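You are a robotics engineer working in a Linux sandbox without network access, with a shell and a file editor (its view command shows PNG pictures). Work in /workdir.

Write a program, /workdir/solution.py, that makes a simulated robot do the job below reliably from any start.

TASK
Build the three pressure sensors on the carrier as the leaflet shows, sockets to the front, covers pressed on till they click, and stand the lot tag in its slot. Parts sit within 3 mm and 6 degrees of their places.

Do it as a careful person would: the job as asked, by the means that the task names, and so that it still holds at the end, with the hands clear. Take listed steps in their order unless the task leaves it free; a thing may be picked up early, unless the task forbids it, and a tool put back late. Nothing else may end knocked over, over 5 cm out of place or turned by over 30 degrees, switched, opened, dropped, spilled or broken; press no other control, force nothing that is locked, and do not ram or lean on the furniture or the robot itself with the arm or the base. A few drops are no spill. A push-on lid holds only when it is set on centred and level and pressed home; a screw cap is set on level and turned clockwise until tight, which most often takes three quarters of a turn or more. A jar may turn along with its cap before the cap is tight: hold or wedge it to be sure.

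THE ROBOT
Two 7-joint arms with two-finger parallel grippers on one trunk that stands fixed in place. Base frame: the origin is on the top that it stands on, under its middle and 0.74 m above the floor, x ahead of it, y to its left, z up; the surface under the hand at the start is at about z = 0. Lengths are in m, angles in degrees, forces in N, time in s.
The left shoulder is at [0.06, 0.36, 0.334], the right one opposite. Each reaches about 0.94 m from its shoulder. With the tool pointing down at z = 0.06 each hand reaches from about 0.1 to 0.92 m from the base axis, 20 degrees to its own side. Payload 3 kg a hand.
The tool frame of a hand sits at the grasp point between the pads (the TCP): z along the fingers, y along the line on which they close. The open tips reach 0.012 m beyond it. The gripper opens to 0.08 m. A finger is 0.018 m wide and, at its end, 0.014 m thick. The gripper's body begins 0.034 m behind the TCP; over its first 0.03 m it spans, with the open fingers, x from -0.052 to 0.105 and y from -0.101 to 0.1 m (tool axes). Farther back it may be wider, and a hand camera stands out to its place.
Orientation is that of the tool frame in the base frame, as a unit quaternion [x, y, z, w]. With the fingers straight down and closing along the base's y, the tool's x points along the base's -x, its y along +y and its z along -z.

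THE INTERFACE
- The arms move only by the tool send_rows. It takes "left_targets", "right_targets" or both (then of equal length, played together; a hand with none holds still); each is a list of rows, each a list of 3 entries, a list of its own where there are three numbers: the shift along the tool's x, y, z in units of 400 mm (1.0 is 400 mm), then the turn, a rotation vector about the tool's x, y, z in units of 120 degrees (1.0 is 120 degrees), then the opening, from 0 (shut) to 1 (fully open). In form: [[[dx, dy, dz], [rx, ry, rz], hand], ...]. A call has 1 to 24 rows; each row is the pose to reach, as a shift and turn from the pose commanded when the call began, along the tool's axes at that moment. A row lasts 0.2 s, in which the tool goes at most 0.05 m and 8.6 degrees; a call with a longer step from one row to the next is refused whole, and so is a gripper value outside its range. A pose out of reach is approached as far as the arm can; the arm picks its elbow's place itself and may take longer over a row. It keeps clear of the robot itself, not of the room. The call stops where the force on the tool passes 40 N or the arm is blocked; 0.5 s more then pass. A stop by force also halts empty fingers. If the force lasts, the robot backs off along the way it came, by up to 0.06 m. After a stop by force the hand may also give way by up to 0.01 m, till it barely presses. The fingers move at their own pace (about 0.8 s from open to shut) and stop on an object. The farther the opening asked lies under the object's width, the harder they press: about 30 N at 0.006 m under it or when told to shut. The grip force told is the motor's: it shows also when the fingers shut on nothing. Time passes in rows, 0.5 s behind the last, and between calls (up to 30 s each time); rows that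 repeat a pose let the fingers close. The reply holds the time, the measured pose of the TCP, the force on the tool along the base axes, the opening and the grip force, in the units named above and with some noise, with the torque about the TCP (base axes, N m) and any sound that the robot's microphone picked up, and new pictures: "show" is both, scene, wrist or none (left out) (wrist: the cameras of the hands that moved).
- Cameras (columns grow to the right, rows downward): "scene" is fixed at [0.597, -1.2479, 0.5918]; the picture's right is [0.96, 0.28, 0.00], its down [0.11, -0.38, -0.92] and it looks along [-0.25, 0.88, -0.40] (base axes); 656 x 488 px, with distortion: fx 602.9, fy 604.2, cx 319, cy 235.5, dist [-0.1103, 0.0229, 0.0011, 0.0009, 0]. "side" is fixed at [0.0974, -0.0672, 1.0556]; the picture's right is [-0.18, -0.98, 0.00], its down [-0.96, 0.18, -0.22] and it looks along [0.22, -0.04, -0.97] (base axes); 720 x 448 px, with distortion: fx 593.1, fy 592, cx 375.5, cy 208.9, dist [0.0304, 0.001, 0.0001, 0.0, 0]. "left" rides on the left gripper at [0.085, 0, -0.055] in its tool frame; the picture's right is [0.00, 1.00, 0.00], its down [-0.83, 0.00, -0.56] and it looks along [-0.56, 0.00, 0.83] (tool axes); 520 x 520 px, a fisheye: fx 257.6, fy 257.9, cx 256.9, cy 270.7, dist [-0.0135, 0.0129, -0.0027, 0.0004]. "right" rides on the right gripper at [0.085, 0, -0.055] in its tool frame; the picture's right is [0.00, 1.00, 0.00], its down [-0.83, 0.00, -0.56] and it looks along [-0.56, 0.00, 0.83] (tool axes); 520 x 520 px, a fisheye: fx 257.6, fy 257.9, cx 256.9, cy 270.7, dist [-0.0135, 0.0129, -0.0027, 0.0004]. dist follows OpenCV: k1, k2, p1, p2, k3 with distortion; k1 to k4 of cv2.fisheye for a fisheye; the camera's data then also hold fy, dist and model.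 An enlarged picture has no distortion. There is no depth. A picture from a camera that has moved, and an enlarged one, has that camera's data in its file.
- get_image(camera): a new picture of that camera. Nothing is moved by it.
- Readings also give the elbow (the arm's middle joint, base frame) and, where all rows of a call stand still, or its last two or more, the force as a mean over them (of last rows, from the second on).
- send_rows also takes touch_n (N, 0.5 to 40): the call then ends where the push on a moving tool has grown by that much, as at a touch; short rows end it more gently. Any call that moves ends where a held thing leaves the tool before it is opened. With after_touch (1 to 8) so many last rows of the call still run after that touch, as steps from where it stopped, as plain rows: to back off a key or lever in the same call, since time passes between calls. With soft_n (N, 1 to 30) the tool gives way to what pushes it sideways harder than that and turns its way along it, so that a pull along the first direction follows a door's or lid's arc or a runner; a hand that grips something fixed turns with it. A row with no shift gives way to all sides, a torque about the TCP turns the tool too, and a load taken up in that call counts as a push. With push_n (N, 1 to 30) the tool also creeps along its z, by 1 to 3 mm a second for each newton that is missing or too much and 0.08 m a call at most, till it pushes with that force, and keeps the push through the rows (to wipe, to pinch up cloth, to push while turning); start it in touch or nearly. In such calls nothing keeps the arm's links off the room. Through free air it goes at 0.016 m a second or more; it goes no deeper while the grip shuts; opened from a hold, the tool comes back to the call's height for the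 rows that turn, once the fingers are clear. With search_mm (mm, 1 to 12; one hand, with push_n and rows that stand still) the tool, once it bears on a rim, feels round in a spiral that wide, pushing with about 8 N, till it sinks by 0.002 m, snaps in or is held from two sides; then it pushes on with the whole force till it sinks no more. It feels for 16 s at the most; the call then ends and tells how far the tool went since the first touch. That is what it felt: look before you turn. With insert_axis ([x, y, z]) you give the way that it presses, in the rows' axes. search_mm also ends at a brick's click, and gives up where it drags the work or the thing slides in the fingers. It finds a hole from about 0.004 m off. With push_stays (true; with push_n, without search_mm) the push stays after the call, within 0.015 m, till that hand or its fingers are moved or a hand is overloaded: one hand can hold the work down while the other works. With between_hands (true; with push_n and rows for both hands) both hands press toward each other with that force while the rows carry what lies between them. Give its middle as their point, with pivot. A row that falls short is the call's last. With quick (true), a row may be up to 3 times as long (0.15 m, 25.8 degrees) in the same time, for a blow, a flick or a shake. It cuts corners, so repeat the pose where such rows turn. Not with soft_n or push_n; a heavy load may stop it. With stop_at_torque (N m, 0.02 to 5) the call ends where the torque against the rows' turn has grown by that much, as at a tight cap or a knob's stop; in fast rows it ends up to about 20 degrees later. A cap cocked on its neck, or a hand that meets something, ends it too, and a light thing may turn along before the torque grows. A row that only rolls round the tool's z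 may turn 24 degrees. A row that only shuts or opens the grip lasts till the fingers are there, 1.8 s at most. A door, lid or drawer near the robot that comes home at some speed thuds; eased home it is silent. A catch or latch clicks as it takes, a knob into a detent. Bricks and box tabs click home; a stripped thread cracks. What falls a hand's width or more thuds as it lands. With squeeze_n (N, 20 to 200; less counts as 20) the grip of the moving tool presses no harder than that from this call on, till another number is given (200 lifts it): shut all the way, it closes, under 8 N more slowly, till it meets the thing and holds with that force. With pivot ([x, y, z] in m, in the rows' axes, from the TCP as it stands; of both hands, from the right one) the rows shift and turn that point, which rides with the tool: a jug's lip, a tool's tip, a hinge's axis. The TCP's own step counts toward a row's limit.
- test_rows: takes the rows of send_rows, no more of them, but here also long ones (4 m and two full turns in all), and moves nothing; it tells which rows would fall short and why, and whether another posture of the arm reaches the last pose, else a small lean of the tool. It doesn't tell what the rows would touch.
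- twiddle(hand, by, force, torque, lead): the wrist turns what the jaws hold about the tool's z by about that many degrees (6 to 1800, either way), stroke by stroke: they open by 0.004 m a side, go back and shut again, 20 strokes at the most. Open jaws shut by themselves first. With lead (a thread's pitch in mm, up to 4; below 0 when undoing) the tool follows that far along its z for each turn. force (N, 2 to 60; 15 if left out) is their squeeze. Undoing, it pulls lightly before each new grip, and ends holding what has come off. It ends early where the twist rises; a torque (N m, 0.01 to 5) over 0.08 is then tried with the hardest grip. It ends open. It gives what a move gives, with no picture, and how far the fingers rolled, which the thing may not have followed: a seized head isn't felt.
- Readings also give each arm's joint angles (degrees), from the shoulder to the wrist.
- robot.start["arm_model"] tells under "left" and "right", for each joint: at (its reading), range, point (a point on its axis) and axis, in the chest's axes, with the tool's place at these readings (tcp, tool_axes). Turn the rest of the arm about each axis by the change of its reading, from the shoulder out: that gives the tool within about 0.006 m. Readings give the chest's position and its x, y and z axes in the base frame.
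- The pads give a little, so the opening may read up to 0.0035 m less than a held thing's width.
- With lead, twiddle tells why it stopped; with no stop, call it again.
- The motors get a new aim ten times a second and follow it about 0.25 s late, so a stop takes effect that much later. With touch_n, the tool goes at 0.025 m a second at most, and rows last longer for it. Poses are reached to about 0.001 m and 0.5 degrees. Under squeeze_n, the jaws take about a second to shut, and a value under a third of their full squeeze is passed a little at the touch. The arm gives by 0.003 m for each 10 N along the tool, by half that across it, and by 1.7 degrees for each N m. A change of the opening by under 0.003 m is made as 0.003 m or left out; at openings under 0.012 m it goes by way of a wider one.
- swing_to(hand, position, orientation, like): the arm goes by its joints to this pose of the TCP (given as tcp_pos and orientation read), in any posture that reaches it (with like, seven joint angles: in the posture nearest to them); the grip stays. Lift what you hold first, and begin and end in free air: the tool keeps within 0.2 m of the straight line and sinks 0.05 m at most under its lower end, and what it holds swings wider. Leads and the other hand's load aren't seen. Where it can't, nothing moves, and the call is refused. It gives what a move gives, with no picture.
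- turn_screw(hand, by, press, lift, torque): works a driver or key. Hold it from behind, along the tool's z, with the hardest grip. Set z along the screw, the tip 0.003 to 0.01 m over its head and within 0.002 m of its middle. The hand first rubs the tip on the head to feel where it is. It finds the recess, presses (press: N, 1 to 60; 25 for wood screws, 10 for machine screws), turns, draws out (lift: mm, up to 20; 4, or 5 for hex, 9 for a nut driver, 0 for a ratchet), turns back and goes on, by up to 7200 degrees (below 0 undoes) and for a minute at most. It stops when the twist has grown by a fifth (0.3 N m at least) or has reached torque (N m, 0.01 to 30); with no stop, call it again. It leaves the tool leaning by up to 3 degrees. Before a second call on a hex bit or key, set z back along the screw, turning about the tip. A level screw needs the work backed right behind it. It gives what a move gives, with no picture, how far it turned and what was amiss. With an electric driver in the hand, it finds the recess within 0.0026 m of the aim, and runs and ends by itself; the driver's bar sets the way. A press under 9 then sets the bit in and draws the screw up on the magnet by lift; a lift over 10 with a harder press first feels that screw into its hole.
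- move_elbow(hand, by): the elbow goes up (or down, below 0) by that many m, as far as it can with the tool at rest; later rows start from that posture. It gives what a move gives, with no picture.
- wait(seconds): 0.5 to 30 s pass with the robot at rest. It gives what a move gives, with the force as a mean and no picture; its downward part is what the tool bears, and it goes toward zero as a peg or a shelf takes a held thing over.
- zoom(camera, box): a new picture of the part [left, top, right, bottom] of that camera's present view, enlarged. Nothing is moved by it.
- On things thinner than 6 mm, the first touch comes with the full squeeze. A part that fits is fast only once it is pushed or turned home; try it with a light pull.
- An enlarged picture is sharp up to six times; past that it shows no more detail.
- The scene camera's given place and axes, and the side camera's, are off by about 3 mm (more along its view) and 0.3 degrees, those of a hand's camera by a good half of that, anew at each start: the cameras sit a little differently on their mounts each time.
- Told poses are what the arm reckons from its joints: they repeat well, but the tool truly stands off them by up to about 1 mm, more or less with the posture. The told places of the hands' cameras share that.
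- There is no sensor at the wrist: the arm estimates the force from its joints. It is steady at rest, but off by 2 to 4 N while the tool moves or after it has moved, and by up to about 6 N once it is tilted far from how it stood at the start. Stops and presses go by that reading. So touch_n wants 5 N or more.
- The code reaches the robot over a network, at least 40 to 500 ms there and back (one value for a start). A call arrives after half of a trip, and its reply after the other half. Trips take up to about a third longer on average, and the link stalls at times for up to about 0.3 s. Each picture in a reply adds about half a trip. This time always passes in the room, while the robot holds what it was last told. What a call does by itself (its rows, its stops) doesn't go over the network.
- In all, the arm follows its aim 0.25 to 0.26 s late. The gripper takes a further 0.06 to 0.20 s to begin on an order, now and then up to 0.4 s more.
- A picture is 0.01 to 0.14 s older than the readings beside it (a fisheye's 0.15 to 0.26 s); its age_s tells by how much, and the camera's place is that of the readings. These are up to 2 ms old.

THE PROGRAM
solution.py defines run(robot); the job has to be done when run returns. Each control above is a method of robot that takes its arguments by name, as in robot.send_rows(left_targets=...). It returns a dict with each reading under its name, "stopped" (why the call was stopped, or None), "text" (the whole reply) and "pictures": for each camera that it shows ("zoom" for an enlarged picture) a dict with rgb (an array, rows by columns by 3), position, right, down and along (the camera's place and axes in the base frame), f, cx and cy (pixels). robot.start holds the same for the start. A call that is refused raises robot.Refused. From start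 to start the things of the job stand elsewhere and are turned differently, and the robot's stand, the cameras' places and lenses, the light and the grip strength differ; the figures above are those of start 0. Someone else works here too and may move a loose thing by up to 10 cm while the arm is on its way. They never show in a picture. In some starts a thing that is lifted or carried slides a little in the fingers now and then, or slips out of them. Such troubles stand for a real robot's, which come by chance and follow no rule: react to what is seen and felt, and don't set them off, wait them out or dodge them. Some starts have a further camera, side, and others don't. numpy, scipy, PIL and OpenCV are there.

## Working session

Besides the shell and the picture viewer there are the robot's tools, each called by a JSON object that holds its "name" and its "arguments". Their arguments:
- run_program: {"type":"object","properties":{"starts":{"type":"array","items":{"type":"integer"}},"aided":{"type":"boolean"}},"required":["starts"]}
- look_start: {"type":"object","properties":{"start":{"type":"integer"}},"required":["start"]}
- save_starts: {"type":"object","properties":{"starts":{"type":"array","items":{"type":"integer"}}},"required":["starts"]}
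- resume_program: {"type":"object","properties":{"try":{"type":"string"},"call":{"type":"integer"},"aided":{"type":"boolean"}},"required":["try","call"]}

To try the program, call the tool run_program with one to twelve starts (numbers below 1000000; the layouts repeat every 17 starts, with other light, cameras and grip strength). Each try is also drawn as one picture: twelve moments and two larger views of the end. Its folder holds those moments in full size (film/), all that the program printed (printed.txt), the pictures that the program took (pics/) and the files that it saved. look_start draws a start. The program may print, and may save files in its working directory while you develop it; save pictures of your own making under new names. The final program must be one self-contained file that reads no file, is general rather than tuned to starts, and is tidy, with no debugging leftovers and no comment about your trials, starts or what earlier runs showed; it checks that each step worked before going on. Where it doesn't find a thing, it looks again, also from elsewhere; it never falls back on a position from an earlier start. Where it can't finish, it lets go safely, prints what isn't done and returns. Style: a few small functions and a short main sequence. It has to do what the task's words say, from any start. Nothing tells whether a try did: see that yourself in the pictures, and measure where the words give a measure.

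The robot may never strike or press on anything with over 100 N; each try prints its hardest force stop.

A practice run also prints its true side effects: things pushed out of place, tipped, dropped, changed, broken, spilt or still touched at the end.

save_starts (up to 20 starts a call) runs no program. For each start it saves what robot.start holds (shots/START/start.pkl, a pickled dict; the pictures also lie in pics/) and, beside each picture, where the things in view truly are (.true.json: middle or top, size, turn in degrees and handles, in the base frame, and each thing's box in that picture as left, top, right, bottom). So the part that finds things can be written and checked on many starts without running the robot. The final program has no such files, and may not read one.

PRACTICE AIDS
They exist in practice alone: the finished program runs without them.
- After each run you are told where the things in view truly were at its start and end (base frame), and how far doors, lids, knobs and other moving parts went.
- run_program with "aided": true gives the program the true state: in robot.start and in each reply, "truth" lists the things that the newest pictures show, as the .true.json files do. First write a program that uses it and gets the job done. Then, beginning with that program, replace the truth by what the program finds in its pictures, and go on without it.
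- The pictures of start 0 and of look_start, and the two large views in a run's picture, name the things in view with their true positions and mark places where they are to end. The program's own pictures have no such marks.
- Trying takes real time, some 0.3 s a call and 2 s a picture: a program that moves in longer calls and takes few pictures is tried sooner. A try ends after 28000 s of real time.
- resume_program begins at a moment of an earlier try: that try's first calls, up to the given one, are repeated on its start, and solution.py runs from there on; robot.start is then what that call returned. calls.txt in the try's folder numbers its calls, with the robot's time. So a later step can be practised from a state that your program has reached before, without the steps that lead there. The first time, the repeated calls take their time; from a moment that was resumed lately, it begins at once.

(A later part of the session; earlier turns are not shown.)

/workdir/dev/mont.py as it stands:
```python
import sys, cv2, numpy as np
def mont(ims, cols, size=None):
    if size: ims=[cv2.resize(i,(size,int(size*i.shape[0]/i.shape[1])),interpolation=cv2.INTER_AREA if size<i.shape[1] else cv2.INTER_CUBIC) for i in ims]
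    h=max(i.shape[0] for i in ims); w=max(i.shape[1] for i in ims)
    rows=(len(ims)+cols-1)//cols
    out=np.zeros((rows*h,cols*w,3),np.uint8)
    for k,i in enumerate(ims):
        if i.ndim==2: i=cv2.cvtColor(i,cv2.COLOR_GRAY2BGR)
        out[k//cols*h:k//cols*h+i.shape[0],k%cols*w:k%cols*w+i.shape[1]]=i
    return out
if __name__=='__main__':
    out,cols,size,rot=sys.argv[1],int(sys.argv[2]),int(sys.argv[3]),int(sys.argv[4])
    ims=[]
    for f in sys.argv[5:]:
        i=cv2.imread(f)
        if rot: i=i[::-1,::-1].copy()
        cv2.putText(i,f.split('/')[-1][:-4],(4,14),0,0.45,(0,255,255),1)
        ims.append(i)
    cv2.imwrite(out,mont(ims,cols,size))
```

```bash
cd /workdir; cat dev/p5_plan.py
```

```text
# ---------------------------------------------------------------- planning

CARRY_HEIGHT = 56
LEANS = np.arange(-50, 81.0)


@dataclass
class Grip:
    tool: np.ndarray  # in the part's frame, as the part lies
    load: np.ndarray  # the part in the tool's frame, once the fingers have shut
    width: float
    direct: bool  # whether the part can be set in with it


def hover(shape, T):
    return raised(T, CARRY_HEIGHT - shape.lowest(T))


def way_in(shape, T, tool):
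    """The poses by which the hand comes to a part at T: from above, and at last along its fingers."""
    near, heights = tool @ pose(z=-18), carry(T, shape.corners)[:, 2]
    height = max(tool[2, 3] + CARRY_HEIGHT - heights.min(), heights.max() + 25, near[2, 3])
    return raised(near, height - near[2, 3]), near, tool


def is_free(tool, opening, things, bench):
    for shape, T in hand_shapes(tool, opening) + [(CAMERAS, tool)]:
        if (shape.lowest(T) < (0.3 if shape is FINGER else 2) or bench.off_middle(carry(T, shape.corners)).max() > 645
                or any(meet(shape, T, other, place, 8 if other is LEAFLET else 0.5) for other, place in things)):
            return False
    return tool[0, 2] < 0.45


def landings(shape, load):
    """For each lean of the hand: how far from upright, and how roughly, the part would come to rest."""
    ups = np.stack([np.sin(np.radians(LEANS)), 0 * LEANS, -np.cos(np.radians(LEANS))], 1)
    foot, tips, palm = ((ups @ corners.T).min(1) for corners in
                        (carry(load, shape.corners), FINGER.corners, np.vstack([PALM.corners, CAMERAS.corners])))
    drop, ups = np.maximum(0, foot - np.minimum(tips - 0.4, palm - 2.5)), ups @ load[:3, :3]
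    axis = abs(ups / shape.size).argmax(1)
    share = ups[np.arange(len(ups)), axis]
    rest = np.where(axis < 2, 90, np.where(share > 0, 0, 180))
    rough = 0.5 * np.degrees(np.arccos(np.minimum(1, abs(share)))) + 0.1 * abs(LEANS) + 3 * drop
    return np.where(drop < 4, rest + rough, 999), drop


def direct_grips(part):
    hand, kind = part.hand, part.kind
    turns = sorted((pose(yaw=turn) for turn in kind.turns), key=lambda turn: norm(turn_between(part.pose @ turn, part.goal)))
    grips = [Grip(turn @ G, inv(G), kind.width, True) for G, turn in product(kind.grips, turns)]
    rooms = [min(ROOMY, round(hand.room(part.pose @ g.tool)), round(hand.room(part.goal @ inv(g.load)))) for g in grips]
    return [grip for grip, room in ranked(zip(grips, rooms)) if room >= CRAMPED]


def pad_places(points, slope, floor):
    """Places for the pads on a face, whose points are given in the tool's axes, and how long a hold each gives."""
    for x in np.linspace(points[:, 0].min(), points[:, 0].max(), 7):
        under = points[abs(points[:, 0] - x) < 8.5]
        if len(under):
            deepest = min(under[:, 2].min() + 17, (floor - slope[0] * x + 9 * abs(slope[0])) / slope[2])
            for tips in deepest - np.array([0, 1.5, 4, 8]):
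                touched = under[under[:, 2] < tips - 0.3]
                if len(touched) and norm(np.ptp(touched, axis=0)) > 3:
                    yield np.array([x, 0, tips - 12]), touched.mean(0), norm(np.ptp(touched, axis=0))


def other_grips(part):
    """All the grips with which the part might be moved to a better place or set upright, the handiest first."""
    shape, hand, grips = part.shape, part.hand, []
    floor = max(0, shape.lowest(part.pose)) + (0.5 if shape is TAG else 1.2)
    for (middle, axis, width, points), sign in product(shape.pinches(range(0, 90, 15) if shape is CELL else [0]), (1, -1)):
        middle, axis = carry(part.pose, middle), sign * part.pose[:3, :3] @ axis
        yaw, slant = np.degrees([np.arctan2(-axis[0], axis[1]), np.arcsin(axis[2].clip(-1, 1))])
        for roll in np.linspace(slant, 0, 1 + round(abs(slant) / 10)):
            level = pose(*middle, yaw, 0, roll)
            T = about(middle, rotation(axis, level[:3, 1])) @ part.pose
            for lean in range(-50, 81, 5 if shape in (CELL, TAG) else 10) if abs(roll) < 45 and abs(slant - roll) < 35 else ():
                frame = level @ pose(pitch=lean) @ DOWN
                sink = abs(frame[2, 1]) * (width / 2 + 18)
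                for place, touch, hold in pad_places(carry(inv(frame) @ T, points), frame[2, :3], floor + sink - middle[2]):
                    tool = frame @ pose(*place)
                    if hand.room(tool) >= CRAMPED:
                        lever = norm(carry(frame, touch) - part.middle)
                        cost = (landings(shape, inv(tool) @ T)[0].min() + 60 / min(hold, 15) + 0.3 * lever + 0.15 * abs(lean)
                                + 0.2 * abs(roll) + 0.6 * abs(slant - roll) + 0.05 * abs(yaw) + 0.4 * max(0, ROOMY - hand.room(tool)))
                        grips.append((Grip(inv(part.pose) @ tool, inv(tool) @ T, width, False), -cost))
    return [grip for grip, _ in ranked(grips)]


def first_in_reach(hand, options, spare):
    """The first of the (choice, way) pairs whose way the hand can go."""
    failed = []
    for choice, way in options:
        if not any(len(way) == len(other) and all(is_near(A, B, 50, 12) for A, B in zip(way, other)) for other in failed):
            if hand.reaches(way, spare):
                return choice
            failed.append(way)
            if len(failed) > 25:
                break


def free_grips(part, grips, bench):
    hand, shape, things = part.hand, part.shape, bench.around(part)
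    for grip in grips:
        above, near, tool = way_in(shape, part.pose, part.pose @ grip.tool)
        if (sum(is_near(tool, tried, 8, 15) for tried in part.tried) > 1
                or not is_free(tool, grip.width + 3, things + [(shape, tool @ grip.load)], bench)):
            continue
        for opening in np.minimum(80, grip.width + np.array([20, 12, 7])):
            if all(is_free(T, opening, things + [(shape, part.pose)], bench) for T in (tool, near, above)):
                way = [*route(hand.pose, above), tool, above]
                if grip.direct:
                    way += [*route(above, hover(shape, part.goal) @ inv(grip.load)), part.goal @ inv(grip.load)]
                yield (grip, opening), way
                break


def lies_by_seat(part):
    return norm(part.pose[:3, 3] - part.goal[:3, 3]) < 15 and tilt(part.pose) < 45


def choose_grip(part, bench):
    """A grip that is free and in reach, and the opening for it."""
    choice = first_in_reach(part.hand, free_grips(part, direct_grips(part), bench), 6)
    if choice or (part.kind is CELLS and lies_by_seat(part) and len(part.tried) < 8):
        return choice
    return first_in_reach(part.hand, free_grips(part, other_grips(part), bench), 3)


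def free_slides(part, bench):
    """Where the shut fingers could start and end to slide the part into its seat or into the open."""
    hand, shape, things = part.hand, part.shape, bench.around(part)
    top = np.append(part.middle[:2], carry(part.pose, shape.corners)[:, 2].max())
    shifts = [(shift, sum(not meet(shape, pose(*shift) @ part.pose, *thing, margin) for thing in things for margin in (-2, 5, 15, 25)))
              for shift in circle(30, 0, n=12)]
    shifts = [shift for shift, _ in ranked(shifts)[:4]]
    if lies_by_seat(part):
        shifts.insert(0, (carry(part.goal, shape.middle) - part.middle) * (1.1, 1.1, 0))
    for shift, yaw in product(shifts, (90, 0, 45, -45)):
        start, end = (pose(*top + way, yaw) @ held(0) for way in (0, shift))
        if all(is_free(T, 0, things, bench) and hand.room(T) > CRAMPED for T in (start, end)):
            yield (start, shift), [*route(hand.pose, raised(start, 60)), start, end]


def free_places(part, bench):
    """Poses on the bare table in which the part could be left, upright if possible and easy to grip again."""
    hand, shape, things = part.hand, part.shape, bench.around(part)
    room = int((shape.size.max() + 50) / CELL_SIZE)
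    bare = (cv2.blur(np.float32(bench.bare), (room, room)) > 0.97) & bench.workspace & (bench.off_middle(TABLE_GRID) < 500)
    spots = TABLE_GRID[::5, ::5][(bare & (TABLE_GRID[..., 0] < 500))[::5, ::5]]
    spots = spots[norm(spots[:, :2] - BASES[hand.side], axis=1) > ROOMY]
    costs, drops = landings(shape, hand.load)
    places = []
    for k, yaw in product({costs.argmin(), *costs[::10].argsort()[:4] * 10}, range(-150, 151, 15)):
        T = pose(yaw=yaw, pitch=LEANS[k]) @ DOWN @ hand.load
        T = pose(*-carry(T, shape.middle)[:2], drops[k] - shape.lowest(T)) @ T
        heading = min(norm(turn_between(T @ pose(yaw=turn), pose())) for turn in part.kind.turns[::6] or [0])
        awkward = 0.3 * heading if costs[k] < 90 else 20 * abs(T[1, 2]) + 8 * T[0, 2]
        wrists = spots[:, :2] + wrist(T @ inv(hand.load))
        cost = costs[k] + awkward + 0.1 * abs(yaw) + 0.1 * norm(spots - hand.pose[:3, 3], axis=1)
        roomy = norm(wrists - BASES[hand.side], axis=1) > ROOMY
        places += [((spot, T), -c) for spot, c in zip(spots[roomy], cost[roomy])]
    for (spot, T), _ in ranked(places):
        T = pose(*spot) @ T
        tool, above = T @ inv(hand.load), hover(shape, T) @ inv(hand.load)
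        if (not any(meet(shape, T, *thing, 25) for thing in things) and is_free(tool, hand.span + 7, things, bench)
                and is_free(pose(*spot, 0) @ held(2), 80, things, bench)):
            yield T, [*route(hand.pose, above), tool, tool @ pose(z=-18)]


# ---------------------------------------------------------------- handling


def slide(part, bench):
    """Slides the part a little way with the finger tips. Out of this hand's reach, it is left to the other."""
    hand = part.hand
    choice = first_in_reach(hand, free_slides(part, bench), 3)
    if not choice:
        part.hand = bench.other(hand)
        return
    (start, shift), hand.opening = choice, 0
    part.tried += (start,)
    hand.travel(raised(start, 60))
    if hand.feel_to(raised(start, 6)):
        hand.feel_to(raised(start, part.shape.lowest(part.pose) + 13 - start[2, 3]), step=2)
        hand.move(pose(*shift) @ hand.pose, step=2, push_n=6)


def take(part, bench, sure):
    """Picks the part up, and tells whether it can be set in with this grip."""
    hand = part.hand
    if hand.twisted:
        hand.swing(bench.lookout(part.pose[1, 3]))
    for _ in range(4):
        choice = choose_grip(part, bench)
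        if not choice:
            slide(part, bench)
            raise Trouble("there was no room to grip it")
        grip, hand.opening = choice
        hand.travel(way_in(part.shape, part.pose, part.pose @ grip.tool)[0])
        sight(part, bench, sure)
        above, near, tool = way_in(part.shape, part.pose, part.pose @ grip.tool)
        if is_near(above, hand.pose, 12, 10) and is_free(tool, hand.opening, bench.around(part), bench):
            break
    part.tried += (tool,)
    hand.move(above, raised(above, -5))
    hand.feel_to(near, tool)
    if not is_near(hand.pose, tool, 2.7, 3):
        part.tried += (tool,)
        raise Trouble("the hand met something on its way down")
    hand.set_fingers(0)
    hand.part, hand.span, hand.load = part, grip.width, inv(hand.pose) @ tool @ grip.load
    hand.load[1, 3] = grip.load[1, 3]
    lift(hand)
    return grip.direct


def lift(hand):
    shape, T = hand.part.shape, hand.pose @ hand.load
    hand.rise_to(hand.pose[2, 3] + max(10, CARRY_HEIGHT - shape.lowest(T)))


def lower(part, goal, entry, feel_round=False):
    """Lowers the part by touch, and tells how far above the goal it stopped."""
    hand = part.hand
    tool = goal @ inv(hand.load)
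    hand.move(hover(part.shape, goal) @ inv(hand.load))
    if hand.feel_to(raised(tool, entry + 4)):
        hand.feel_to(raised(tool, -4), step=1.5)
    if feel_round and hand.pose[2, 3] > tool[2, 3] + 2.5:
        hand.feel_round()
    return hand.pose[2, 3] - tool[2, 3]


def release(hand):
    part, hand.part = hand.part, None
    hand.set_fingers(hand.span + 7)
    hand.move(*way_in(part.shape, part.pose, hand.pose)[1::-1])


def set_down(part, bench):
    """Leaves the part on the bare table."""
    hand = part.hand
    for _ in range(3):
        goal = first_in_reach(hand, free_places(part, bench), 6)
        if goal is None:
            break
        above = hover(part.shape, goal) @ inv(hand.load)
        swing = min(1, abs(hand.pose[2, 2] - above[2, 2]) + norm(hand.pose[2, :2] - above[2, :2])) * part.shape.size.max() / 2
        hand.rise_to(hand.pose[2, 3] + swing)
        hand.travel(raised(above, swing))
        if lower(part, goal, 4) < 9:
            return release(hand)
        bench.bare &= norm(TABLE_GRID - goal[:3, 3], axis=2) > 40
        lift(hand)
    raise Trouble("there is no room to set it down")


def set_in(part, bench):
    hand = part.hand
    for attempt in range(3):
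        if attempt:
            lift(hand)
        hand.travel(hover(part.shape, part.goal) @ inv(hand.load))
        view = hand.look(raised(part.goal, 20)[:3, 3])
        sight_load(view, part)
        sight_host(view, part, bench)
        if lower(part, part.goal, part.kind.entry, feel_round=True) < 2.5:
            break
    release(hand)


def press(cover):
    """Presses on the cover's middle with the shut fingers till it clicks."""
    hand, top = cover.hand, cover.goal @ held(10)
    hand.travel(raised(top, 30))
    hand.set_fingers(0)
    if hand.feel_to(raised(top, 5)):
        hand.feel_to(raised(top, -4), step=1.5)
    for _ in range(8):
        if hand.clicked or hand.force[2] > 31:
            break
        hand.move(raised(hand.pose, -2), step=1)
    hand.move(raised(top, 50))
    if not hand.clicked:
        raise Trouble("it did not click")


def clear(hand, bench):
    """Empties the hand and raises it off the things."""
    if hand.part:
        lift(hand)
        set_down(hand.part, bench)
    hand.rise_to(100)
    hand.set_fingers(80)


def fell_home(part, bench):
    """Whether a part that was found near its seat lies in it."""
    found = part.pose
    if any(is_near(found @ pose(yaw=turn), part.goal, 5, 10) for turn in part.kind.turns):
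        part.hand.travel(hover(part.shape, part.goal) @ part.kind.grips[0])
        if is_seated(part, bench):
            return True
    part.pose = found
    return False


def put_in(part, bench, lost):
    """One go at getting the part into its seat."""
    part.hand.clicked = False
    for _ in range(4):
        if lost:
            search(part, bench)
            if fell_home(part, bench):
                break
        if take(part, bench, 0.33 if lost else 0.55):
            set_in(part, bench)
            if not is_seated(part, bench):
                raise Trouble("it is not in its seat")
            break
        set_down(part, bench)
        lost = tilt(part.pose) > 8
    else:
        raise Trouble("it still can't be gripped for setting in")
    if part.kind is COVERS:
        press(part)


def mount(part, bench, lost=False):
    for attempt in range(10):
        try:
            if attempt:
                for hand in bench.hands:
                    if not hand.parked:
                        clear(hand, bench)
            if not part.host.done:
                mount(part.host, bench, lost=True)
            bench.park(bench.other(part.hand))
            put_in(part, bench, lost or attempt > 0 or part.pose is None)
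            part.done = True
            return
        except Trouble as trouble:
            print(f"{part.name}: {trouble}")
    raise Trouble(f"the {part.name} could not be put in")


def run(robot):
    bench = Bench(Hand(robot, "left"), Hand(robot, "right"))
    try:
        survey(bench)
        for hand in bench.hands[::-1]:
            calibrate(hand, bench)
        for part in bench.parts:
            mount(part, bench)
        for hand in bench.hands:
            bench.park(hand)
    except (Trouble, robot.Refused) as trouble:
        print(trouble)
        print("Not done:", ", ".join(part.name for part in bench.parts if not part.done))
```

```bash
cd /workdir; cat dev/dbg0.py dev/dbg1.py dev/drop.py dev/lib.py dev/rep.py dev/sub.py dev/t15.py; ls runs | tail -8; ls runs/027*
```

```text
# ======== debug
np.set_printoptions(suppress=True,precision=1,linewidth=200)
def ypr(T): return np.r_[T[:3,3],Rotation.from_matrix(T[:3,:3]).as_euler('ZYX',degrees=True)].round(1)
def draw(view,items,name,scale=1.5,gain=1.2):
    im=cv2.resize((255*(view.camera['rgb'][...,::-1]/255.)**(1/gain)).astype(np.uint8),None,fx=scale,fy=scale,interpolation=cv2.INTER_CUBIC)
    for k,(sh,T) in enumerate(items):
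        E=sh.outline(T,view.eye,view.screens+[i for i in items if i[1] is not T]); E=E[view.shows(E).all(1)]
        for a,b in ((view.project(E)+.5)*scale-.5)*16:
            cv2.line(im,tuple((a*.8+b*.2).astype(int)),tuple((a*.2+b*.8).astype(int)),[(0,255,0),(255,0,255),(0,255,255)][k%3],1,cv2.LINE_AA,4)
    cv2.imwrite(name+'.png',im[::-1,::-1])


# ======== debug wrappers
import time as _time
_log=open('log.txt','w'); _trace=open('trace.txt','w'); _n=[0]; _things=[]; _truth={}; _t=[0]
def _say(*a): print(f'{_t[0]:.0f}s c{_n[0]}',*a,file=_log,flush=True)
class _Robot:
    def __init__(s,r): s.r=r; s.start=r.start; s.Refused=r.Refused; s.note(r.start)
    def note(s,r):
        for t in r.get('truth') or []: _truth[t['name'],len([1 for u in r['truth'][:r['truth'].index(t)] if u['name']==t['name']])]=t
        s.truth=r.get('truth') or getattr(s,'truth',[])
    def __getattr__(s,k):
        def f(**kw):
            r=getattr(s.r,k)(**kw); _n[0]+=1; _t[0]=r.get('time',_t[0]); s.note(r)
            h=[l for l in r['text'].split('\n') if l.startswith('heard')]
            if h: _say('   ',k,h)
            if r.get('stopped') and 'as much as was asked' not in r['stopped']: _say('   ',k,'STOP',r['stopped'][:200])
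            if k=='test_rows' and 'every row' not in r['text']: _say("    test",r["text"][5:110].replace('\n',' '))
            if k in('send_rows','move_elbow','swing_to'):
                side=kw.get('hand') or ('left' if 'left_targets' in kw else 'right')
                T=pose(*1000*np.array(r[side+'_tcp_pos'])); T[:3,:3]=Rotation.from_quat(r[side+'_orientation']).as_matrix()
                w=wrist(T)-BASES[side]; e=1000*np.array(r[side+'_elbow']); d=e[:2]-BASES[side]
                print(f'{_t[0]:.0f}s c{_n[0]}',k[:4],side[0],ypr(T@DOWN).round().astype(int),'wr',int(norm(w)),'elbow',e.astype(int),'side',int((w[0]*d[1]-w[1]*d[0])/norm(w)),np.round(r[side+'_joint angles']).astype(int),np.round(r[side+'_wrist_force']),'STOP' if r['stopped'] else '',file=_trace,flush=True)
            return r
        return f
def _true(part,T):
    k=part.name.split()[0] if part.name.startswith('cell') else part.name.split()[-1]
    c=[t for t in _rob[0].truth if t['name'].endswith(k) and (k in('cell','tag') or t['name'].startswith(part.paint))]
    if not c or T is None: return ''
    m=carry(T,part.shape.corners.min(0)/2+part.shape.corners.max(0)/2); t=min(c,key=lambda t:norm(np.array(t['centre'])*1000-m))
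    return f"| est-true {(m-np.array(t['centre'])*1000).round(1)} yaw {t['yaw']+90} tilt {t['tilt']}"
_rob=[]; _q=[0]; _view=[None]
def _wrap(name,after):
    f=globals()[name]
    def g(*a,**k):
        try: r=f(*a,**k)
        except Trouble as e:
            if not getattr(e,'told',0): _say('  !',name,e); e.told=1
            after(None,*a); raise
        after(r,*a); return r
    globals()[name]=g
def _fitq(r,views,*a): _q[0]=round(float(r[1]),2); _view[0]=views[0]
_wrap('fit',_fitq)
_l=[0]
_wrap('likeness',lambda r,*a:_l.__setitem__(0,round(float(r),2)))
def _pic(view,items,tag): draw(view,items,f'd{_n[0]:04}_{tag}',1)
def _zxy(T): return np.r_[T[:3,3],Rotation.from_matrix((T@DOWN)[:3,:3]).as_euler('ZXY',degrees=True)].round().astype(int)
def _surv(r,b):
    _say('carrier',ypr(b.carrier.pose),'leaflet',b.leaflet.pose is not None and ypr(b.leaflet.pose))
    for p in b.parts: _say(' survey',p.name,'MISSING' if p.pose is None else ypr(p.pose),_true(p,p.pose))
_wrap('survey',_surv)
def _sight(r,p,b,s): _say(' sight',p.name,ypr(p.pose),_l[0],_true(p,p.pose)); _pic(_view[0],[(p.shape,p.pose)],'sight')
_wrap('sight',_sight)
import pickle as _pickle
def _rec(r,views,p,spot,b):
    _say(' recog',p.name,spot.round(),ypr(r[0]),'tilt',round(tilt(r[0])),'M',round(r[1],2),_true(p,r[0]))
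    for k,v in enumerate(views): _pic(v,[(p.shape,r[0])],f'rec{k}')
    _pickle.dump(dict(views=[(v.camera,v.eye,v.screens and [T for _,T in v.screens]) for v in views],gains=views[0].gains,name=p.name,spot=spot,truth=_rob[0].truth,result=r,bench={o.name:(o.pose,o.done) for o in (b.carrier,b.leaflet,*b.parts)}),open(f'rec{_n[0]:04}.pkl','wb'))
_wrap('recognise',_rec)
_wrap('calibrate',lambda r,h,t:_say('cal',h.side,h.camera_error,ypr(t.carrier.pose)))
_wrap('choose_grip',lambda r,p,t:r and _say(' grip',p.name,p.hand.side,'direct' if r[0].direct else f'OTHER land {landings(p.shape,r[0].load)[0].min():.0f}','tool',_zxy(p.pose@r[0].tool),'w',round(r[0].width),r[1]))
_wrap('take',lambda r,p,t,s:_say(' took',p.name,'w',round(p.hand.width,1),p.hand.part and ypr(DOWN@p.hand.load)))
def _load(r,view,p): _say(' load',ypr(DOWN@p.hand.load),_q[0],'w',round(p.hand.width,1),_true(p,p.pose))
_wrap('sight_load',_load)
def _host(r,view,p,t): _say(' host',ypr(p.host.pose),_q[0]); _pic(view,[(p.shape,p.pose),(p.host.shape,p.host.pose)],'host')
_wrap('sight_host',_host)
_wrap('lower',lambda r,p,g,e:r is not None and _say(' lower','HIGH' if r>2.5 else '',round(r,1),ypr(inv(g)@p.hand.pose@p.hand.load),'tool',_zxy(p.hand.pose),'tilt',round(tilt(g)),'F',p.hand.force,bool(p.hand.stopped)))
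def _seat(r,p,t): _say(' SEATED' if r else ' NOT SEATED',p.name,ypr(inv(p.goal)@p.pose),_q[0],_true(p,p.pose)); _pic(_view[0],[(p.shape,p.pose),(p.host.shape,p.host.pose)],'seat')
_wrap('is_seated',_seat)
_wrap('press',lambda r,p:_say(' press',p.hand.clicked))
_wrap('slide',lambda r,p,b:_say('  ! SLIDE',p.hand.side,_zxy(p.hand.pose)))
for _k in ('search','set_down','put_in','clear'): _wrap(_k,lambda *a:0)
_run=run
def run(robot):
    _rob.append(_Robot(robot)); t0=_time.time(); _run(_rob[0]); _say('cpu',round(_time.process_time()),'wall',round(_time.time()-t0))


# ======== practice: let parts fall on the way, to exercise the recovery
_rng=np.random.default_rng(); _drop={'left':None,'part':None,'seen':set()}
DROP_P={HOUSINGS:.5,CELLS:.7,BOARDS:.7,COVERS:.5,TAGS:1}
_take0=take
def take(part,bench,*a):
    _drop.update(part=part,left=None)
    if part.name not in _drop['seen'] and _rng.random()<DROP_P[part.kind]: _drop['left']=int(_rng.integers(1,26))
    _drop['seen'].add(part.name)
    return _take0(part,bench,*a)
_ga=_Robot.__getattr__
def _ga2(s,k):
    f=_ga(s,k)
    if k!='send_rows': return f
    def g(**kw):
        key=[q for q in kw if q.endswith('targets')][0]; p=_drop['part']; rows=kw[key]
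        if _drop['left'] is None or p.hand.part is None or rows[0][2]>0: return f(**kw)
        n=_drop['left']
        if 'touch_n' in kw: n=0; rows=[[[0,0,0],[0,0,0],0]]*3; kw={}
        if n>=len(rows): _drop['left']-=len(rows); return f(**kw)
        rows=[[a,b,min(1,(p.hand.span+8)/80) if i>=n else 0] for i,(a,b,c) in enumerate(rows[:n+3])]
        _drop['left']=None; r=f(**{**kw,key:rows}); r['stopped']='let fall in practice'; r['text']+=' left the tool'
        _say('    FELL',p.name,np.round(1000*np.array(r[p.hand.side+'_tcp_pos'])))
        return r
    return g
_Robot.__getattr__=_ga2
_mount0=mount
def mount(part,bench,lost=False):
    if not (part.host.done or lost): return
    try: _mount0(part,bench,lost)
    except Trouble as e:
        _say('  ! GAVE UP',e); print('GAVE UP',e)
        try: clear(part.hand,bench)
        except Trouble: part.hand.part=None; part.hand.set_fingers(80)
exec(open('/workdir/dev/off.py').read()+''.join(open(f'/workdir/dev/{f}.py').read() for f in('p3_hand','p4_job','p5_plan')))
from ds import *
STALE=('025_14_0280','025_14_0559','025_14_0842','025_14_0700')
class FakeHand(Hand):
    def __init__(s,side): s.side=side; s.outward=np.sign(BASES[side][1]); s.pose=pose(370,300*s.outward,250)@DOWN; s.part=None
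    def reaches(s,way,spare): return True
def setup(d):
    b=Bench(FakeHand('left'),FakeHand('right')); all_={t.name:t for t in (b.carrier,b.leaflet,*b.parts)}
    for n,(T,done) in d['bench'].items(): all_[n].pose,all_[n].done=T,done
    V=[{k:View(r[k],r['tool'][:3,:3]@r['err'],hand_at(r['tool'],r['width'])) for k in('wide','zoom') if k in r} for r in d['views']]
    return b,all_[d['name']],V
def centre(sh,T): return carry(T,(sh.corners.min(0)+sh.corners.max(0))/2)
def good(d,p,T,a=8,l=5): return abs(tilt(T)-d['truth']['tilt'])<a and norm(centre(p.shape,T)-np.array(d['truth']['centre'])*1000)<l
def pmap(f,L):
    from multiprocessing import Pool; cv2.setNumThreads(1)
    with Pool(2) as P: return P.map(f,L,1)
import sys,glob,re,numpy as np
for d in sorted(glob.glob(f'/workdir/runs/{sys.argv[1]}_*'),key=lambda d:int(d.split('start')[1])):
    print('==',d.split('/')[-1],end=' ')
    try:
        L=open(d+'/trace.txt').read().split('\n')[:-1]
        E=np.array([[int(v) for v in re.search(r'elbow \[(.*?)\]',l).group(1).split()] for l in L])
        i=abs(E[:,1]).argmax(); k=E[:,2].argmin()
        print('t',L[-1].split()[0],'elbow max|y|',E[i],L[i].split()[1],'min z',E[k],L[k].split()[1])
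        out=[]
        for l in open(d+'/log.txt'):
            c=l.split()[1]; l=l.strip().replace('; the commanded pose is now the measured one','')
            if 'FELL' in l: out.append('\n  '+c+' FELL '+' '.join(l.split('FELL')[1].split('[')[0].split()[::1]).replace('of the ','').replace(' housing','' if 'cell' in l else ' hous'))
            elif 'left the tool' in l: out.append('\n  '+c+' SLIP')
            elif 'recog' in l: out.append('r'+re.search(r'tilt (\d+) M',l).group(1)+('/'+l.split()[-1] if '|' in l else '')+':'+re.search(r' M (\S+)',l).group(1))
            elif 'OTHER' in l: out.append('O'+l.split('land ')[1].split()[0])
            elif 'not between' in l and out and out[-1][0]=='\n': pass
            elif ('STOP' in l and 'it sank' not in l) or 'MISSING' in l: out.append('['+c+' '+' '.join(l.split()[2:])[:110]+']')
            elif '  !' in l: out.append('['+c+' '+l.split('!')[1].strip()[:50]+']')
            elif 'HIGH' in l: out.append('H'+l.split('HIGH')[1].split()[0])
            elif ' SEATED' in l and 'NOT' not in l: out.append('.')
            elif 'cpu' in l: out.append('\n  '+' '.join(l.split()[2:]))
        print('  '+' '.join(out))
    except Exception as e: print(e)
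def sub(f,a,b):
    s=open(f).read(); assert s.count(a)==1,(f,a,s.count(a)); open(f,'w').write(s.replace(a,b))
def put(f,name,text):
    """replace top-level def name by text"""
    import re
    s=open(f).read(); m=re.search(r'^def '+name+r'\(.*?(?=^\S|\Z)',s[:],re.S|re.M) 
    i=s.index('\ndef '+name+'(')+1; j=re.search(r'\n\n\n|\Z',s[i:]).start()+i
    open(f,'w').write(s[:i]+text.strip('\n')+(s[j:] if j<len(s) else '\n'))
exec(open('/workdir/dev/lib.py').read())
def case(d):
    b,p,V=setup(d); t0=time.time(); rng=np.random.default_rng(int(d['id'][-4:])); c=np.array(d['truth']['centre'])*1000
    v=V[-1]; spot=c+np.r_[rng.uniform(-15,15,2),0]; s=spot-v['zoom'].eye; spot=spot+s*(8+p.shape.middle[2]-spot[2])/s[2]
    v['zoom'].match_light(v['wide'],spot+grid(30,3))
    T,m=recognise([v['zoom'] for v in V[::-1]],p,spot,b); t1=time.time(); p.pose=T
    s=f"{d['id'][4:]} {p.name[:10]} {d['truth']['tilt']}: {'' if good(d,p,T) else 'BAD '}{m:.2f} t{tilt(T):.0f} {(centre(p.shape,T)-c).round()} "
    try:
        g,o=choose_grip(p,b); tool=T@g.tool; e=Rotation.from_matrix((tool@DOWN)[:3,:3]).as_euler('ZXY',degrees=True).round()
        L=landings(p.shape,g.load)[0]
        s+='direct' if g.direct else f"w{g.width:.0f}/{o:.0f} yaw,roll,lean {e} land {L.min():.0f}@{LEANS[L.argmin()]:.0f}"
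    except Trouble: s+='NO GRIP'
    return s+f" {t1-t0:.0f}s {time.time()-t1:.0f}s",d['id'],T
R=pmap(case,sorted([d for d in drops() if d['id'] not in STALE],key=lambda d:-d['truth']['tilt']))
for s,*_ in R:
    if not('direct' in s and ' t0 ' in s and 'BAD' not in s and float(s.split(': ')[1].split()[0])>.45): print(s)
pickle.dump(R,open('/tmp/R2.pkl','wb'))
025_start15
025_start16
025_start9
026_start10
026_start3
027_start0
027_start1
027_start2
runs/027_start0:
calls.txt
d0040_sight.png
d0060_rec0.png
d0060_rec1.png
d0064_sight.png
d0071_host.png
d0078_host.png
d0078_seat.png
d0082_sight.png
d0089_host.png
d0096_host.png
d0096_seat.png
d0100_sight.png
d0107_host.png
d0114_host.png
d0114_seat.png
d0121_sight.png
d0128_host.png
d0135_host.png
d0135_seat.png
d0142_sight.png
d0149_host.png
d0166_rec0.png
d0166_rec1.png
d0174_rec0.png
d0174_rec1.png
d0181_sight.png
d0185_sight.png
d0189_sight.png
d0193_sight.png
d0212_rec0.png
d0212_rec1.png
d0220_rec0.png
d0220_rec1.png
d0228_rec0.png
d0228_rec1.png
d0236_rec0.png
d0236_rec1.png
d0244_rec0.png
d0244_rec1.png
d0252_rec0.png
d0252_rec1.png
d0256_sight.png
d0260_sight.png
d0264_sight.png
d0279_rec0.png
d0279_rec1.png
d0287_rec0.png
d0287_rec1.png
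d0295_rec0.png
d0295_rec1.png
d0298_host.png
d0298_seat.png
d0302_sight.png
d0322_rec0.png
d0322_rec1.png
d0326_sight.png
d0333_host.png
d0340_host.png
d0340_seat.png
d0347_sight.png
d0367_rec0.png
d0367_rec1.png
d0375_rec0.png
d0375_rec1.png
d0379_sight.png
d0395_sight.png
d0402_host.png
d0409_host.png
d0409_seat.png
d0413_sight.png
d0420_host.png
d0437_rec0.png
d0437_rec1.png
d0440_host.png
d0440_seat.png
d0444_sight.png
d0451_host.png
d0468_rec0.png
d0468_rec1.png
d0471_host.png
d0471_seat.png
d0478_sight.png
d0485_host.png
d0492_host.png
d0492_seat.png
d0505_sight.png
d0522_rec0.png
d0522_rec1.png
d0526_sight.png
d0543_rec0.png
d0543_rec1.png
d0547_sight.png
d0564_rec0.png
d0564_rec1.png
d0568_sight.png
d0585_rec0.png
d0585_rec1.png
d0589_sight.png
d0606_rec0.png
d0606_rec1.png
d0610_sight.png
d0626_sight.png
d0633_host.png
d0640_host.png
d0640_seat.png
d0653_sight.png
d0673_rec0.png
d0673_rec1.png
d0677_sight.png
d0684_host.png
d0691_host.png
d0691_seat.png
d0706_sight.png
d0721_rec0.png
d0721_rec1.png
d0729_rec0.png
d0729_rec1.png
d0733_sight.png
d0740_host.png
d0747_host.png
d0747_seat.png
film
film.png
log.txt
pics
printed.txt
rec0060.pkl
rec0166.pkl
rec0174.pkl
rec0212.pkl
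rec0220.pkl
rec0228.pkl
rec0236.pkl
rec0244.pkl
rec0252.pkl
rec0279.pkl
rec0287.pkl
rec0295.pkl
rec0322.pkl
rec0367.pkl
rec0375.pkl
rec0437.pkl
rec0468.pkl
rec0522.pkl
rec0543.pkl
rec0564.pkl
rec0585.pkl
rec0606.pkl
rec0673.pkl
rec0721.pkl
rec0729.pkl
solution.py
trace.txt

runs/027_start1:
calls.txt
d0040_sight.png
d0055_rec0.png
d0055_rec1.png
d0063_rec0.png
d0063_rec1.png
d0067_sight.png
d0085_sight.png
d0092_host.png
d0099_host.png
d0099_seat.png
d0103_sight.png
d0110_host.png
d0117_host.png
d0117_seat.png
d0121_sight.png
d0141_rec0.png
d0141_rec1.png
d0149_rec0.png
d0149_rec1.png
d0153_sight.png
d0160_host.png
d0167_host.png
d0167_seat.png
d0174_sight.png
d0198_rec0.png
d0198_rec1.png
d0202_sight.png
d0209_host.png
d0216_host.png
d0216_seat.png
d0220_sight.png
d0236_sight.png
d0243_host.png
d0250_host.png
d0250_seat.png
d0254_sight.png
d0276_rec0.png
d0276_rec1.png
d0284_rec0.png
d0284_rec1.png
d0288_sight.png
d0292_sight.png
d0299_host.png
d0306_host.png
d0306_seat.png
d0313_sight.png
d0320_host.png
d0327_host.png
d0327_seat.png
d0331_sight.png
d0338_host.png
d0345_host.png
d0345_seat.png
d0349_sight.png
d0369_rec0.png
d0369_rec1.png
d0377_rec0.png
d0377_rec1.png
d0381_sight.png
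d0389_host.png
d0396_host.png
d0396_seat.png
d0403_sight.png
d0410_host.png
d0417_host.png
d0417_seat.png
d0431_sight.png
d0438_host.png
d0445_host.png
d0445_seat.png
d0459_sight.png
d0466_host.png
d0473_host.png
d0473_seat.png
d0488_sight.png
d0503_rec0.png
d0503_rec1.png
d0507_sight.png
d0514_host.png
d0521_host.png
d0521_seat.png
film
film.png
log.txt
pics
printed.txt
rec0055.pkl
rec0063.pkl
rec0141.pkl
rec0149.pkl
rec0198.pkl
rec0276.pkl
rec0284.pkl
rec0369.pkl
rec0377.pkl
rec0503.pkl
solution.py
trace.txt

runs/027_start2:
calls.txt
d0040_sight.png
d0059_rec0.png
d0059_rec1.png
d0063_sight.png
d0070_host.png
d0077_host.png
d0077_seat.png
d0081_sight.png
d0088_host.png
d0095_host.png
d0095_seat.png
d0099_sight.png
d0106_host.png
d0113_host.png
d0113_seat.png
film
film.png
log.txt
pics
printed.txt
rec0059.pkl
solution.py
trace.txt
```

```bash
cd /workdir; python3 dev/rep.py 027; cat runs/027_start2/log.txt | cut -c1-200; cat runs/027_start2/printed.txt | head -40; cat dev/off.py dev/ds.py
```

```text
== 027_start0 t 1161s elbow max|y| [ -27 -426  640] c167 min z [212 124 500] c679
  
  c45 SLIP 
  c45 FELL blue hous r0/0:1.27 . . . . 
  c151 FELL cell black r90/0:0.09 r56/0:0.4 O3 O7 O8 O6 [c197 take it is not between the fingers] r54/0:0.12 r57/0:0.3 r90/0:0.08 r90/0:0.11 r114/0:0.26 r73/0:0.07 O10 O5 O15 [c264 sight it is not where it was seen] r90/0:0.09 r145/0:0.1 r10/0:0.37 . 
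  c307 FELL cell blue r0/0:0.91 . 
  c352 FELL red board r98/22:0.0 r22/22:0.89 O3 . 
  c422 FELL green board r0/0:1.02 . 
  c453 FELL yellow board r0/0:0.8 . . [c507 take the hand met something on its way down] r0/0:1.19 [c528 take the hand met something on its way down] r0/0:1.11 [c549 take the hand met something on its way down] r0/0:1.18 [c570 take the hand met something on its way down] r0/0:1.05 O0 [c591 take the hand met something on its way down] r0/0:1.02 O0 . 
  c658 FELL blue cover r6/7:0.74 . [c706 sight it is not where it was seen] r13/12:0.28 r24/12:-0.0 . 
  cpu 241 wall 798
== 027_start1 t 884s elbow max|y| [224 428 608] c105 min z [189 134 530] c78
  [c40 sight it is not where it was seen] r0/0:0.34 r0/0:1.63 O5 . . 
  c126 FELL white hous r66/0:0.03 r0/0:1.87 . O4 
  c183 FELL cell white r0/0:0.5 . O3 . O3 
  c261 FELL cell blue r109/0:-0.0 r0/0:0.56 . . . 
  c354 FELL yellow board r149/0:-0.0 r1/0:0.61 . . . . [c488 sight it is not where it was seen] r0/0:0.24 . 
  cpu 109 wall 530
== 027_start2 t 205s elbow max|y| [-14 404 649] c35 min z [232 174 540] c73
  
  c44 FELL blue hous r0/0:1.77 . . . [c116 SLIDE left [370 435 330   0   0  10]] [c116 take there was no room to grip it] 
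  cpu 33 wall 133
18s c15 carrier [286.5  -6.5  -3.4   0.1   0.    0. ] leaflet [494.5  22.9  -0.5   2.2   0.    0. ]
18s c15  survey blue housing [210.6 203.3  -0.  -25.7  -0.    0. ] | est-true [ 3.3  0.3 -0. ] yaw -26.0 tilt 0
18s c15  survey black housing [220.8 377.5  -0.  -25.4  -0.   -0. ] | est-true [ 2.4 -1.5 -0. ] yaw -25.0 tilt 0
18s c15  survey white housing [220.3 292.7  -0.   -9.8  -0.    0. ] | est-true [ 2.4 -1.1 -0. ] yaw -10.0 tilt 0
18s c15  survey cell of the white housing [ 196.4 -325.     6.     0.     0.    -0. ] | est-true [3.4 3.  0.5] yaw 1.0 tilt 0
18s c15  survey cell of the black housing [ 192.1 -259.3    6.    -0.    -0.    -0. ] | est-true [ 0.1 -1.3  0.5] yaw 1.0 tilt 0
18s c15  survey cell of the blue housing [ 194.6 -398.5    6.     0.    -0.     0. ] | est-true [ 0.6 -0.5  0.5] yaw 1.0 tilt 0
18s c15  survey red board [ 274.7 -401.6   13.     0.8   -0.     0. ] | est-true [-0.3 -0.6 -0.1] yaw 1.0 tilt 0
18s c15  survey green board [ 272.6 -253.7   13.     1.    -0.    -0. ] | est-true [-0.4 -0.7 -0.1] yaw 1.0 tilt 0
18s c15  survey yellow board [ 276.1 -325.6   13.     0.4    0.    -0. ] | est-true [ 2.1  1.4 -0.2] yaw 1.0 tilt 0
18s c15  survey white cover [515.3 381.2  -0.   -4.2  -0.    0. ] | est-true [-0.7 -1.8 -0. ] yaw -4.0 tilt 0
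18s c15  survey black cover [407.8 153.7  -0.    8.5   0.    0. ] | est-true [ 0.8 -0.3 -0. ] yaw 8.0 tilt 0
18s c15  survey blue cover [400.  253.1  -0.  -24.7   0.   -0. ] | est-true [ 0.  -3.9 -0. ] yaw -25.0 tilt 0
18s c15  survey lot tag [ 279.8 -305.2    6.    91.3   -0.    -0. ] | est-true [-61.2  20.8   0. ] yaw 1.0 tilt 0
53s c24 cal right [ 0.   1.8 -0.7] [285.  -4.   0.  -0.   0.   0.]
71s c33 cal left [ 1.1  0.8 -2.6] [286.   -4.5   0.   -0.    0.1  -0. ]
78s c37  grip blue housing left direct tool [230 194  25 -26   0  35] w 48 68
81s c40  sight blue housing [209.  203.7  -0.2 -25.6  -0.    0. ] 0.84 | est-true [ 1.6  0.7 -0.2] yaw -26.0 tilt 0
89s c44     FELL blue housing [228. 195.  81.]
89s c44   ! take it is not between the fingers
89s c44  took blue housing w 55.9 None
107s c59  recog blue housing [208. 204.  19.] [211.4 202.7  -0.  -22.9  -0.    0. ] tilt 0 M 1.77 | est-true [ 2.  -0.6 -0. ] yaw -23.0 tilt 0
107s c60  grip blue housing left direct tool [231 195  25 -23   0  35] w 48 68
122s c63  sight blue housing [210.6 202.9  -0.  -22.8  -0.    0. ] 0.9 | est-true [ 1.1 -0.4 -0. ] yaw -23.0 tilt 0
129s c67  took blue housing w 47.9 [ -2.7   0.  -32.5  -0.1 -35.    0.3]
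133s c70  load [ -2.2   0.5 -32.2   0.1 -35.   -0. ] 0.95 w 47.9 | est-true [1.2 1.  0.6] yaw 0.0 tilt 0
133s c70  host [286.4  -4.6  -0.1   0.    0.1  -0. ] 0.78
140s c73  lower  0.4 [0.5 0.2 0.5 0.1 0.1 0.1] tool [307 -95  34   0   0  35] tilt 0 F [0.2 0.4 1.6] True
143s c77  host [286.2  -4.5  -0.2   0.    0.1  -0. ] 0.82
143s c77  SEATED blue housing [ 0.4 -0.   0.1  0.1 -0.1  0. ] 0.98 | est-true [ 1.7  0.5 -0. ] yaw 0.0 tilt 0
143s c78  grip black housing left direct tool [240 369  25 -25   0  45] w 48 68
149s c81  sight black housing [219.5 379.5  -0.  -25.1  -0.   -0. ] 0.85 | est-true [ 1.2  0.5 -0. ] yaw -25.0 tilt 0
157s c85  took black housing w 47.9 [  2.6   0.  -32.8  -0.  -44.9  -0.3]
162s c88  load [  2.5  -0.  -32.6   0.4 -45.   -0.7] 0.94 w 47.9 | est-true [ 1.4  0.8 -0.4] yaw 0.0 tilt 0
162s c88  host [286.5  -4.8  -0.3   0.    0.   -0. ] 0.86
168s c91  lower  0.2 [ 0.4 -0.1  0.3 -0.4  0.1 -0. ] tool [308  -5  33  -1   0  45] tilt 0 F [0.1 0.9 2.1] True
172s c95  host [286.4  -4.7  -0.    0.    0.   -0. ] 0.93
172s c95  SEATED black housing [ 0.3  0.  -0.  -0.4 -0.2 -0.1] 0.95 | est-true [ 1.7  0.4 -0.1] yaw 0.0 tilt 0
172s c96  grip white housing left direct tool [241 289  25 -10   0  45] w 48 68
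177s c99  sight white housing [218.4 293.5  -0.1  -9.7  -0.    0. ] 0.92 | est-true [ 0.5 -0.3 -0.1] yaw -10.0 tilt 0
184s c103  took white housing w 47.9 [  3.    0.  -32.2   0.  -45.2  -0.1]
188s c106  load [  3.4   0.7 -32.   -0.2 -45.   -0. ] 0.92 w 47.9 | est-true [ 1.5  0.4 -0.4] yaw 0.0 tilt 0
188s c106  host [286.4  -3.9   0.    0.1   0.   -0. ] 0.78
194s c109  lower  -0.4 [ 0.1 -0.4 -0.4 -0.1  0.2 -0.1] tool [307  85  32   0   0  45] tilt 0 F [-1.4 -1.   0.4] True
198s c113  host [286.3  -4.5  -0.2   0.    0.   -0.1] 0.93
198s c113  SEATED white housing [ 0.1  0.2  0.  -0.1 -0.2 -0. ] 0.97 | est-true [ 1.3  0.7 -0.2] yaw 0.0 tilt 0
204s c116   ! SLIDE left [370 435 330   0   0  10]
204s c116   ! take there was no room to grip it
204s c116  took cell of the white housing w 55.1 None
205s c117 cpu 33 wall 133
blue housing: it is not between the fingers
cell of the white housing: there was no room to grip it
it found no way there; nothing moved
Not done: cell of the white housing, cell of the black housing, cell of the blue housing, red board, green board, yellow board, white cover, black cover, blue cover, lot tag
import sys; sys.path.insert(0,'/workdir/dev')
from truth import *
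from mont import mont
import time
exec(open('/workdir/dev/p1_shapes.py').read()+open('/workdir/dev/p2_vision.py').read())
np.set_printoptions(suppress=True,precision=2,linewidth=200)
CAM_R=np.array([[0,1,0],[-0.8268,0,-0.5626],[-0.5626,0,0.8268]])
def tool_of(pic):
    A=np.array([pic[k] for k in ('right','down','along')]); R=A.T@CAM_R
    T=np.eye(4); T[:3,:3]=R; T[:3,3]=pic['position']*1000-R@(85,0,-55); return T
def hand_at(T,w): return [(PALM,T),(FINGER,T@pose(y=w/2)),(FINGER,T@pose(y=-w/2,yaw=180))]
def view_of(path,w=80):
    p=loadpic(path); return View(p,0,hand_at(tool_of(p),w))
SH={'housing':HOUSING,'cover':COVER,'board':BOARD,'cell':CELL,'tag':TAG,'leaflet':LEAFLET}
def true_pose(t):
    k=t['name'].split()[-1]; c=np.array(t['centre'])*1000
    return pose(c[0],c[1],t['foot_top_z'][0]*1000,t['yaw']+90)@pose({'housing':7,'leaflet':-96.5}.get(k,0))
def draw(view,items,scale=2,gain=1.2):
    im=cv2.resize((255*(view.camera['rgb'][...,::-1]/255.)**(1/gain)).astype(np.uint8),None,fx=scale,fy=scale,interpolation=cv2.INTER_CUBIC)
    for sh,T,*col in items:
        E=sh.outline(T,view.eye,[] if sh in (PALM,FINGER) else view.screens); E=E[view.shows(E).all(1)]
        for a,b in ((view.project(E)+.5)*scale-.5)*16:
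            cv2.line(im,tuple((a*.85+b*.15).astype(int)),tuple((a*.15+b*.85).astype(int)),col[0] if col else (0,255,0),1,cv2.LINE_AA,4)
    return im[::-1,::-1].copy()
def ypr(T): return np.r_[T[:3,3],Rotation.from_matrix(T[:3,:3]).as_euler('ZYX',degrees=True)]
def surveys(s): 
    d=sorted(glob.glob(f'/workdir/runs/008_start{s}'))[0]
    return [view_of(f) for f in sorted(glob.glob(d+'/pics/*.png')) if '000_' not in f]
def surveys(s):
    d=[d for d in sorted(glob.glob(f'/workdir/runs/0*_start{s}')) if d.split('/')[-1][:3] in('021','024','025')][-1]
    return [view_of(f) for f in sorted(glob.glob(d+'/pics/*.png')) if '000_' not in f][:3]
import pickle,glob,cv2,numpy as np
def drops(pat='*'):
    for f in sorted(glob.glob(f'/workdir/runs/{pat}/drop*.pkl')):
        d=pickle.load(open(f,'rb')); d['id']=f.split('/')[-2].replace('start','')+'_'+f[-8:-4]
        if d['truth']['centre'][2]<.08 and d['views']: yield d
def sheet(ims,name,cols=5,size=320):
    out=np.zeros((-(-len(ims)//cols)*size,cols*size,3),np.uint8)
    for i,(im,t) in enumerate(ims):
        im=cv2.resize(im,(size,size),interpolation=cv2.INTER_AREA)
        for k,tt in enumerate(t.split('\n')):
            cv2.putText(im,tt,(2,13+14*k),0,.45,(0,0,0),3); cv2.putText(im,tt,(2,13+14*k),0,.45,(0,255,255),1)
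        out[i//cols*size:(i//cols+1)*size,i%cols*size:(i%cols+1)*size]=im
    cv2.imwrite(name,out)
if __name__=='__main__':
    sheet([(d['views'][0]['zoom']['rgb'][::-1,::-1,::-1].copy(),f"{d['id']} {d['name'][:14]}\ntilt {d['truth']['tilt']} {d['truth']['centre']}") for d in drops() if d['truth']['tilt']>3],'/workdir/v/a.png')
```

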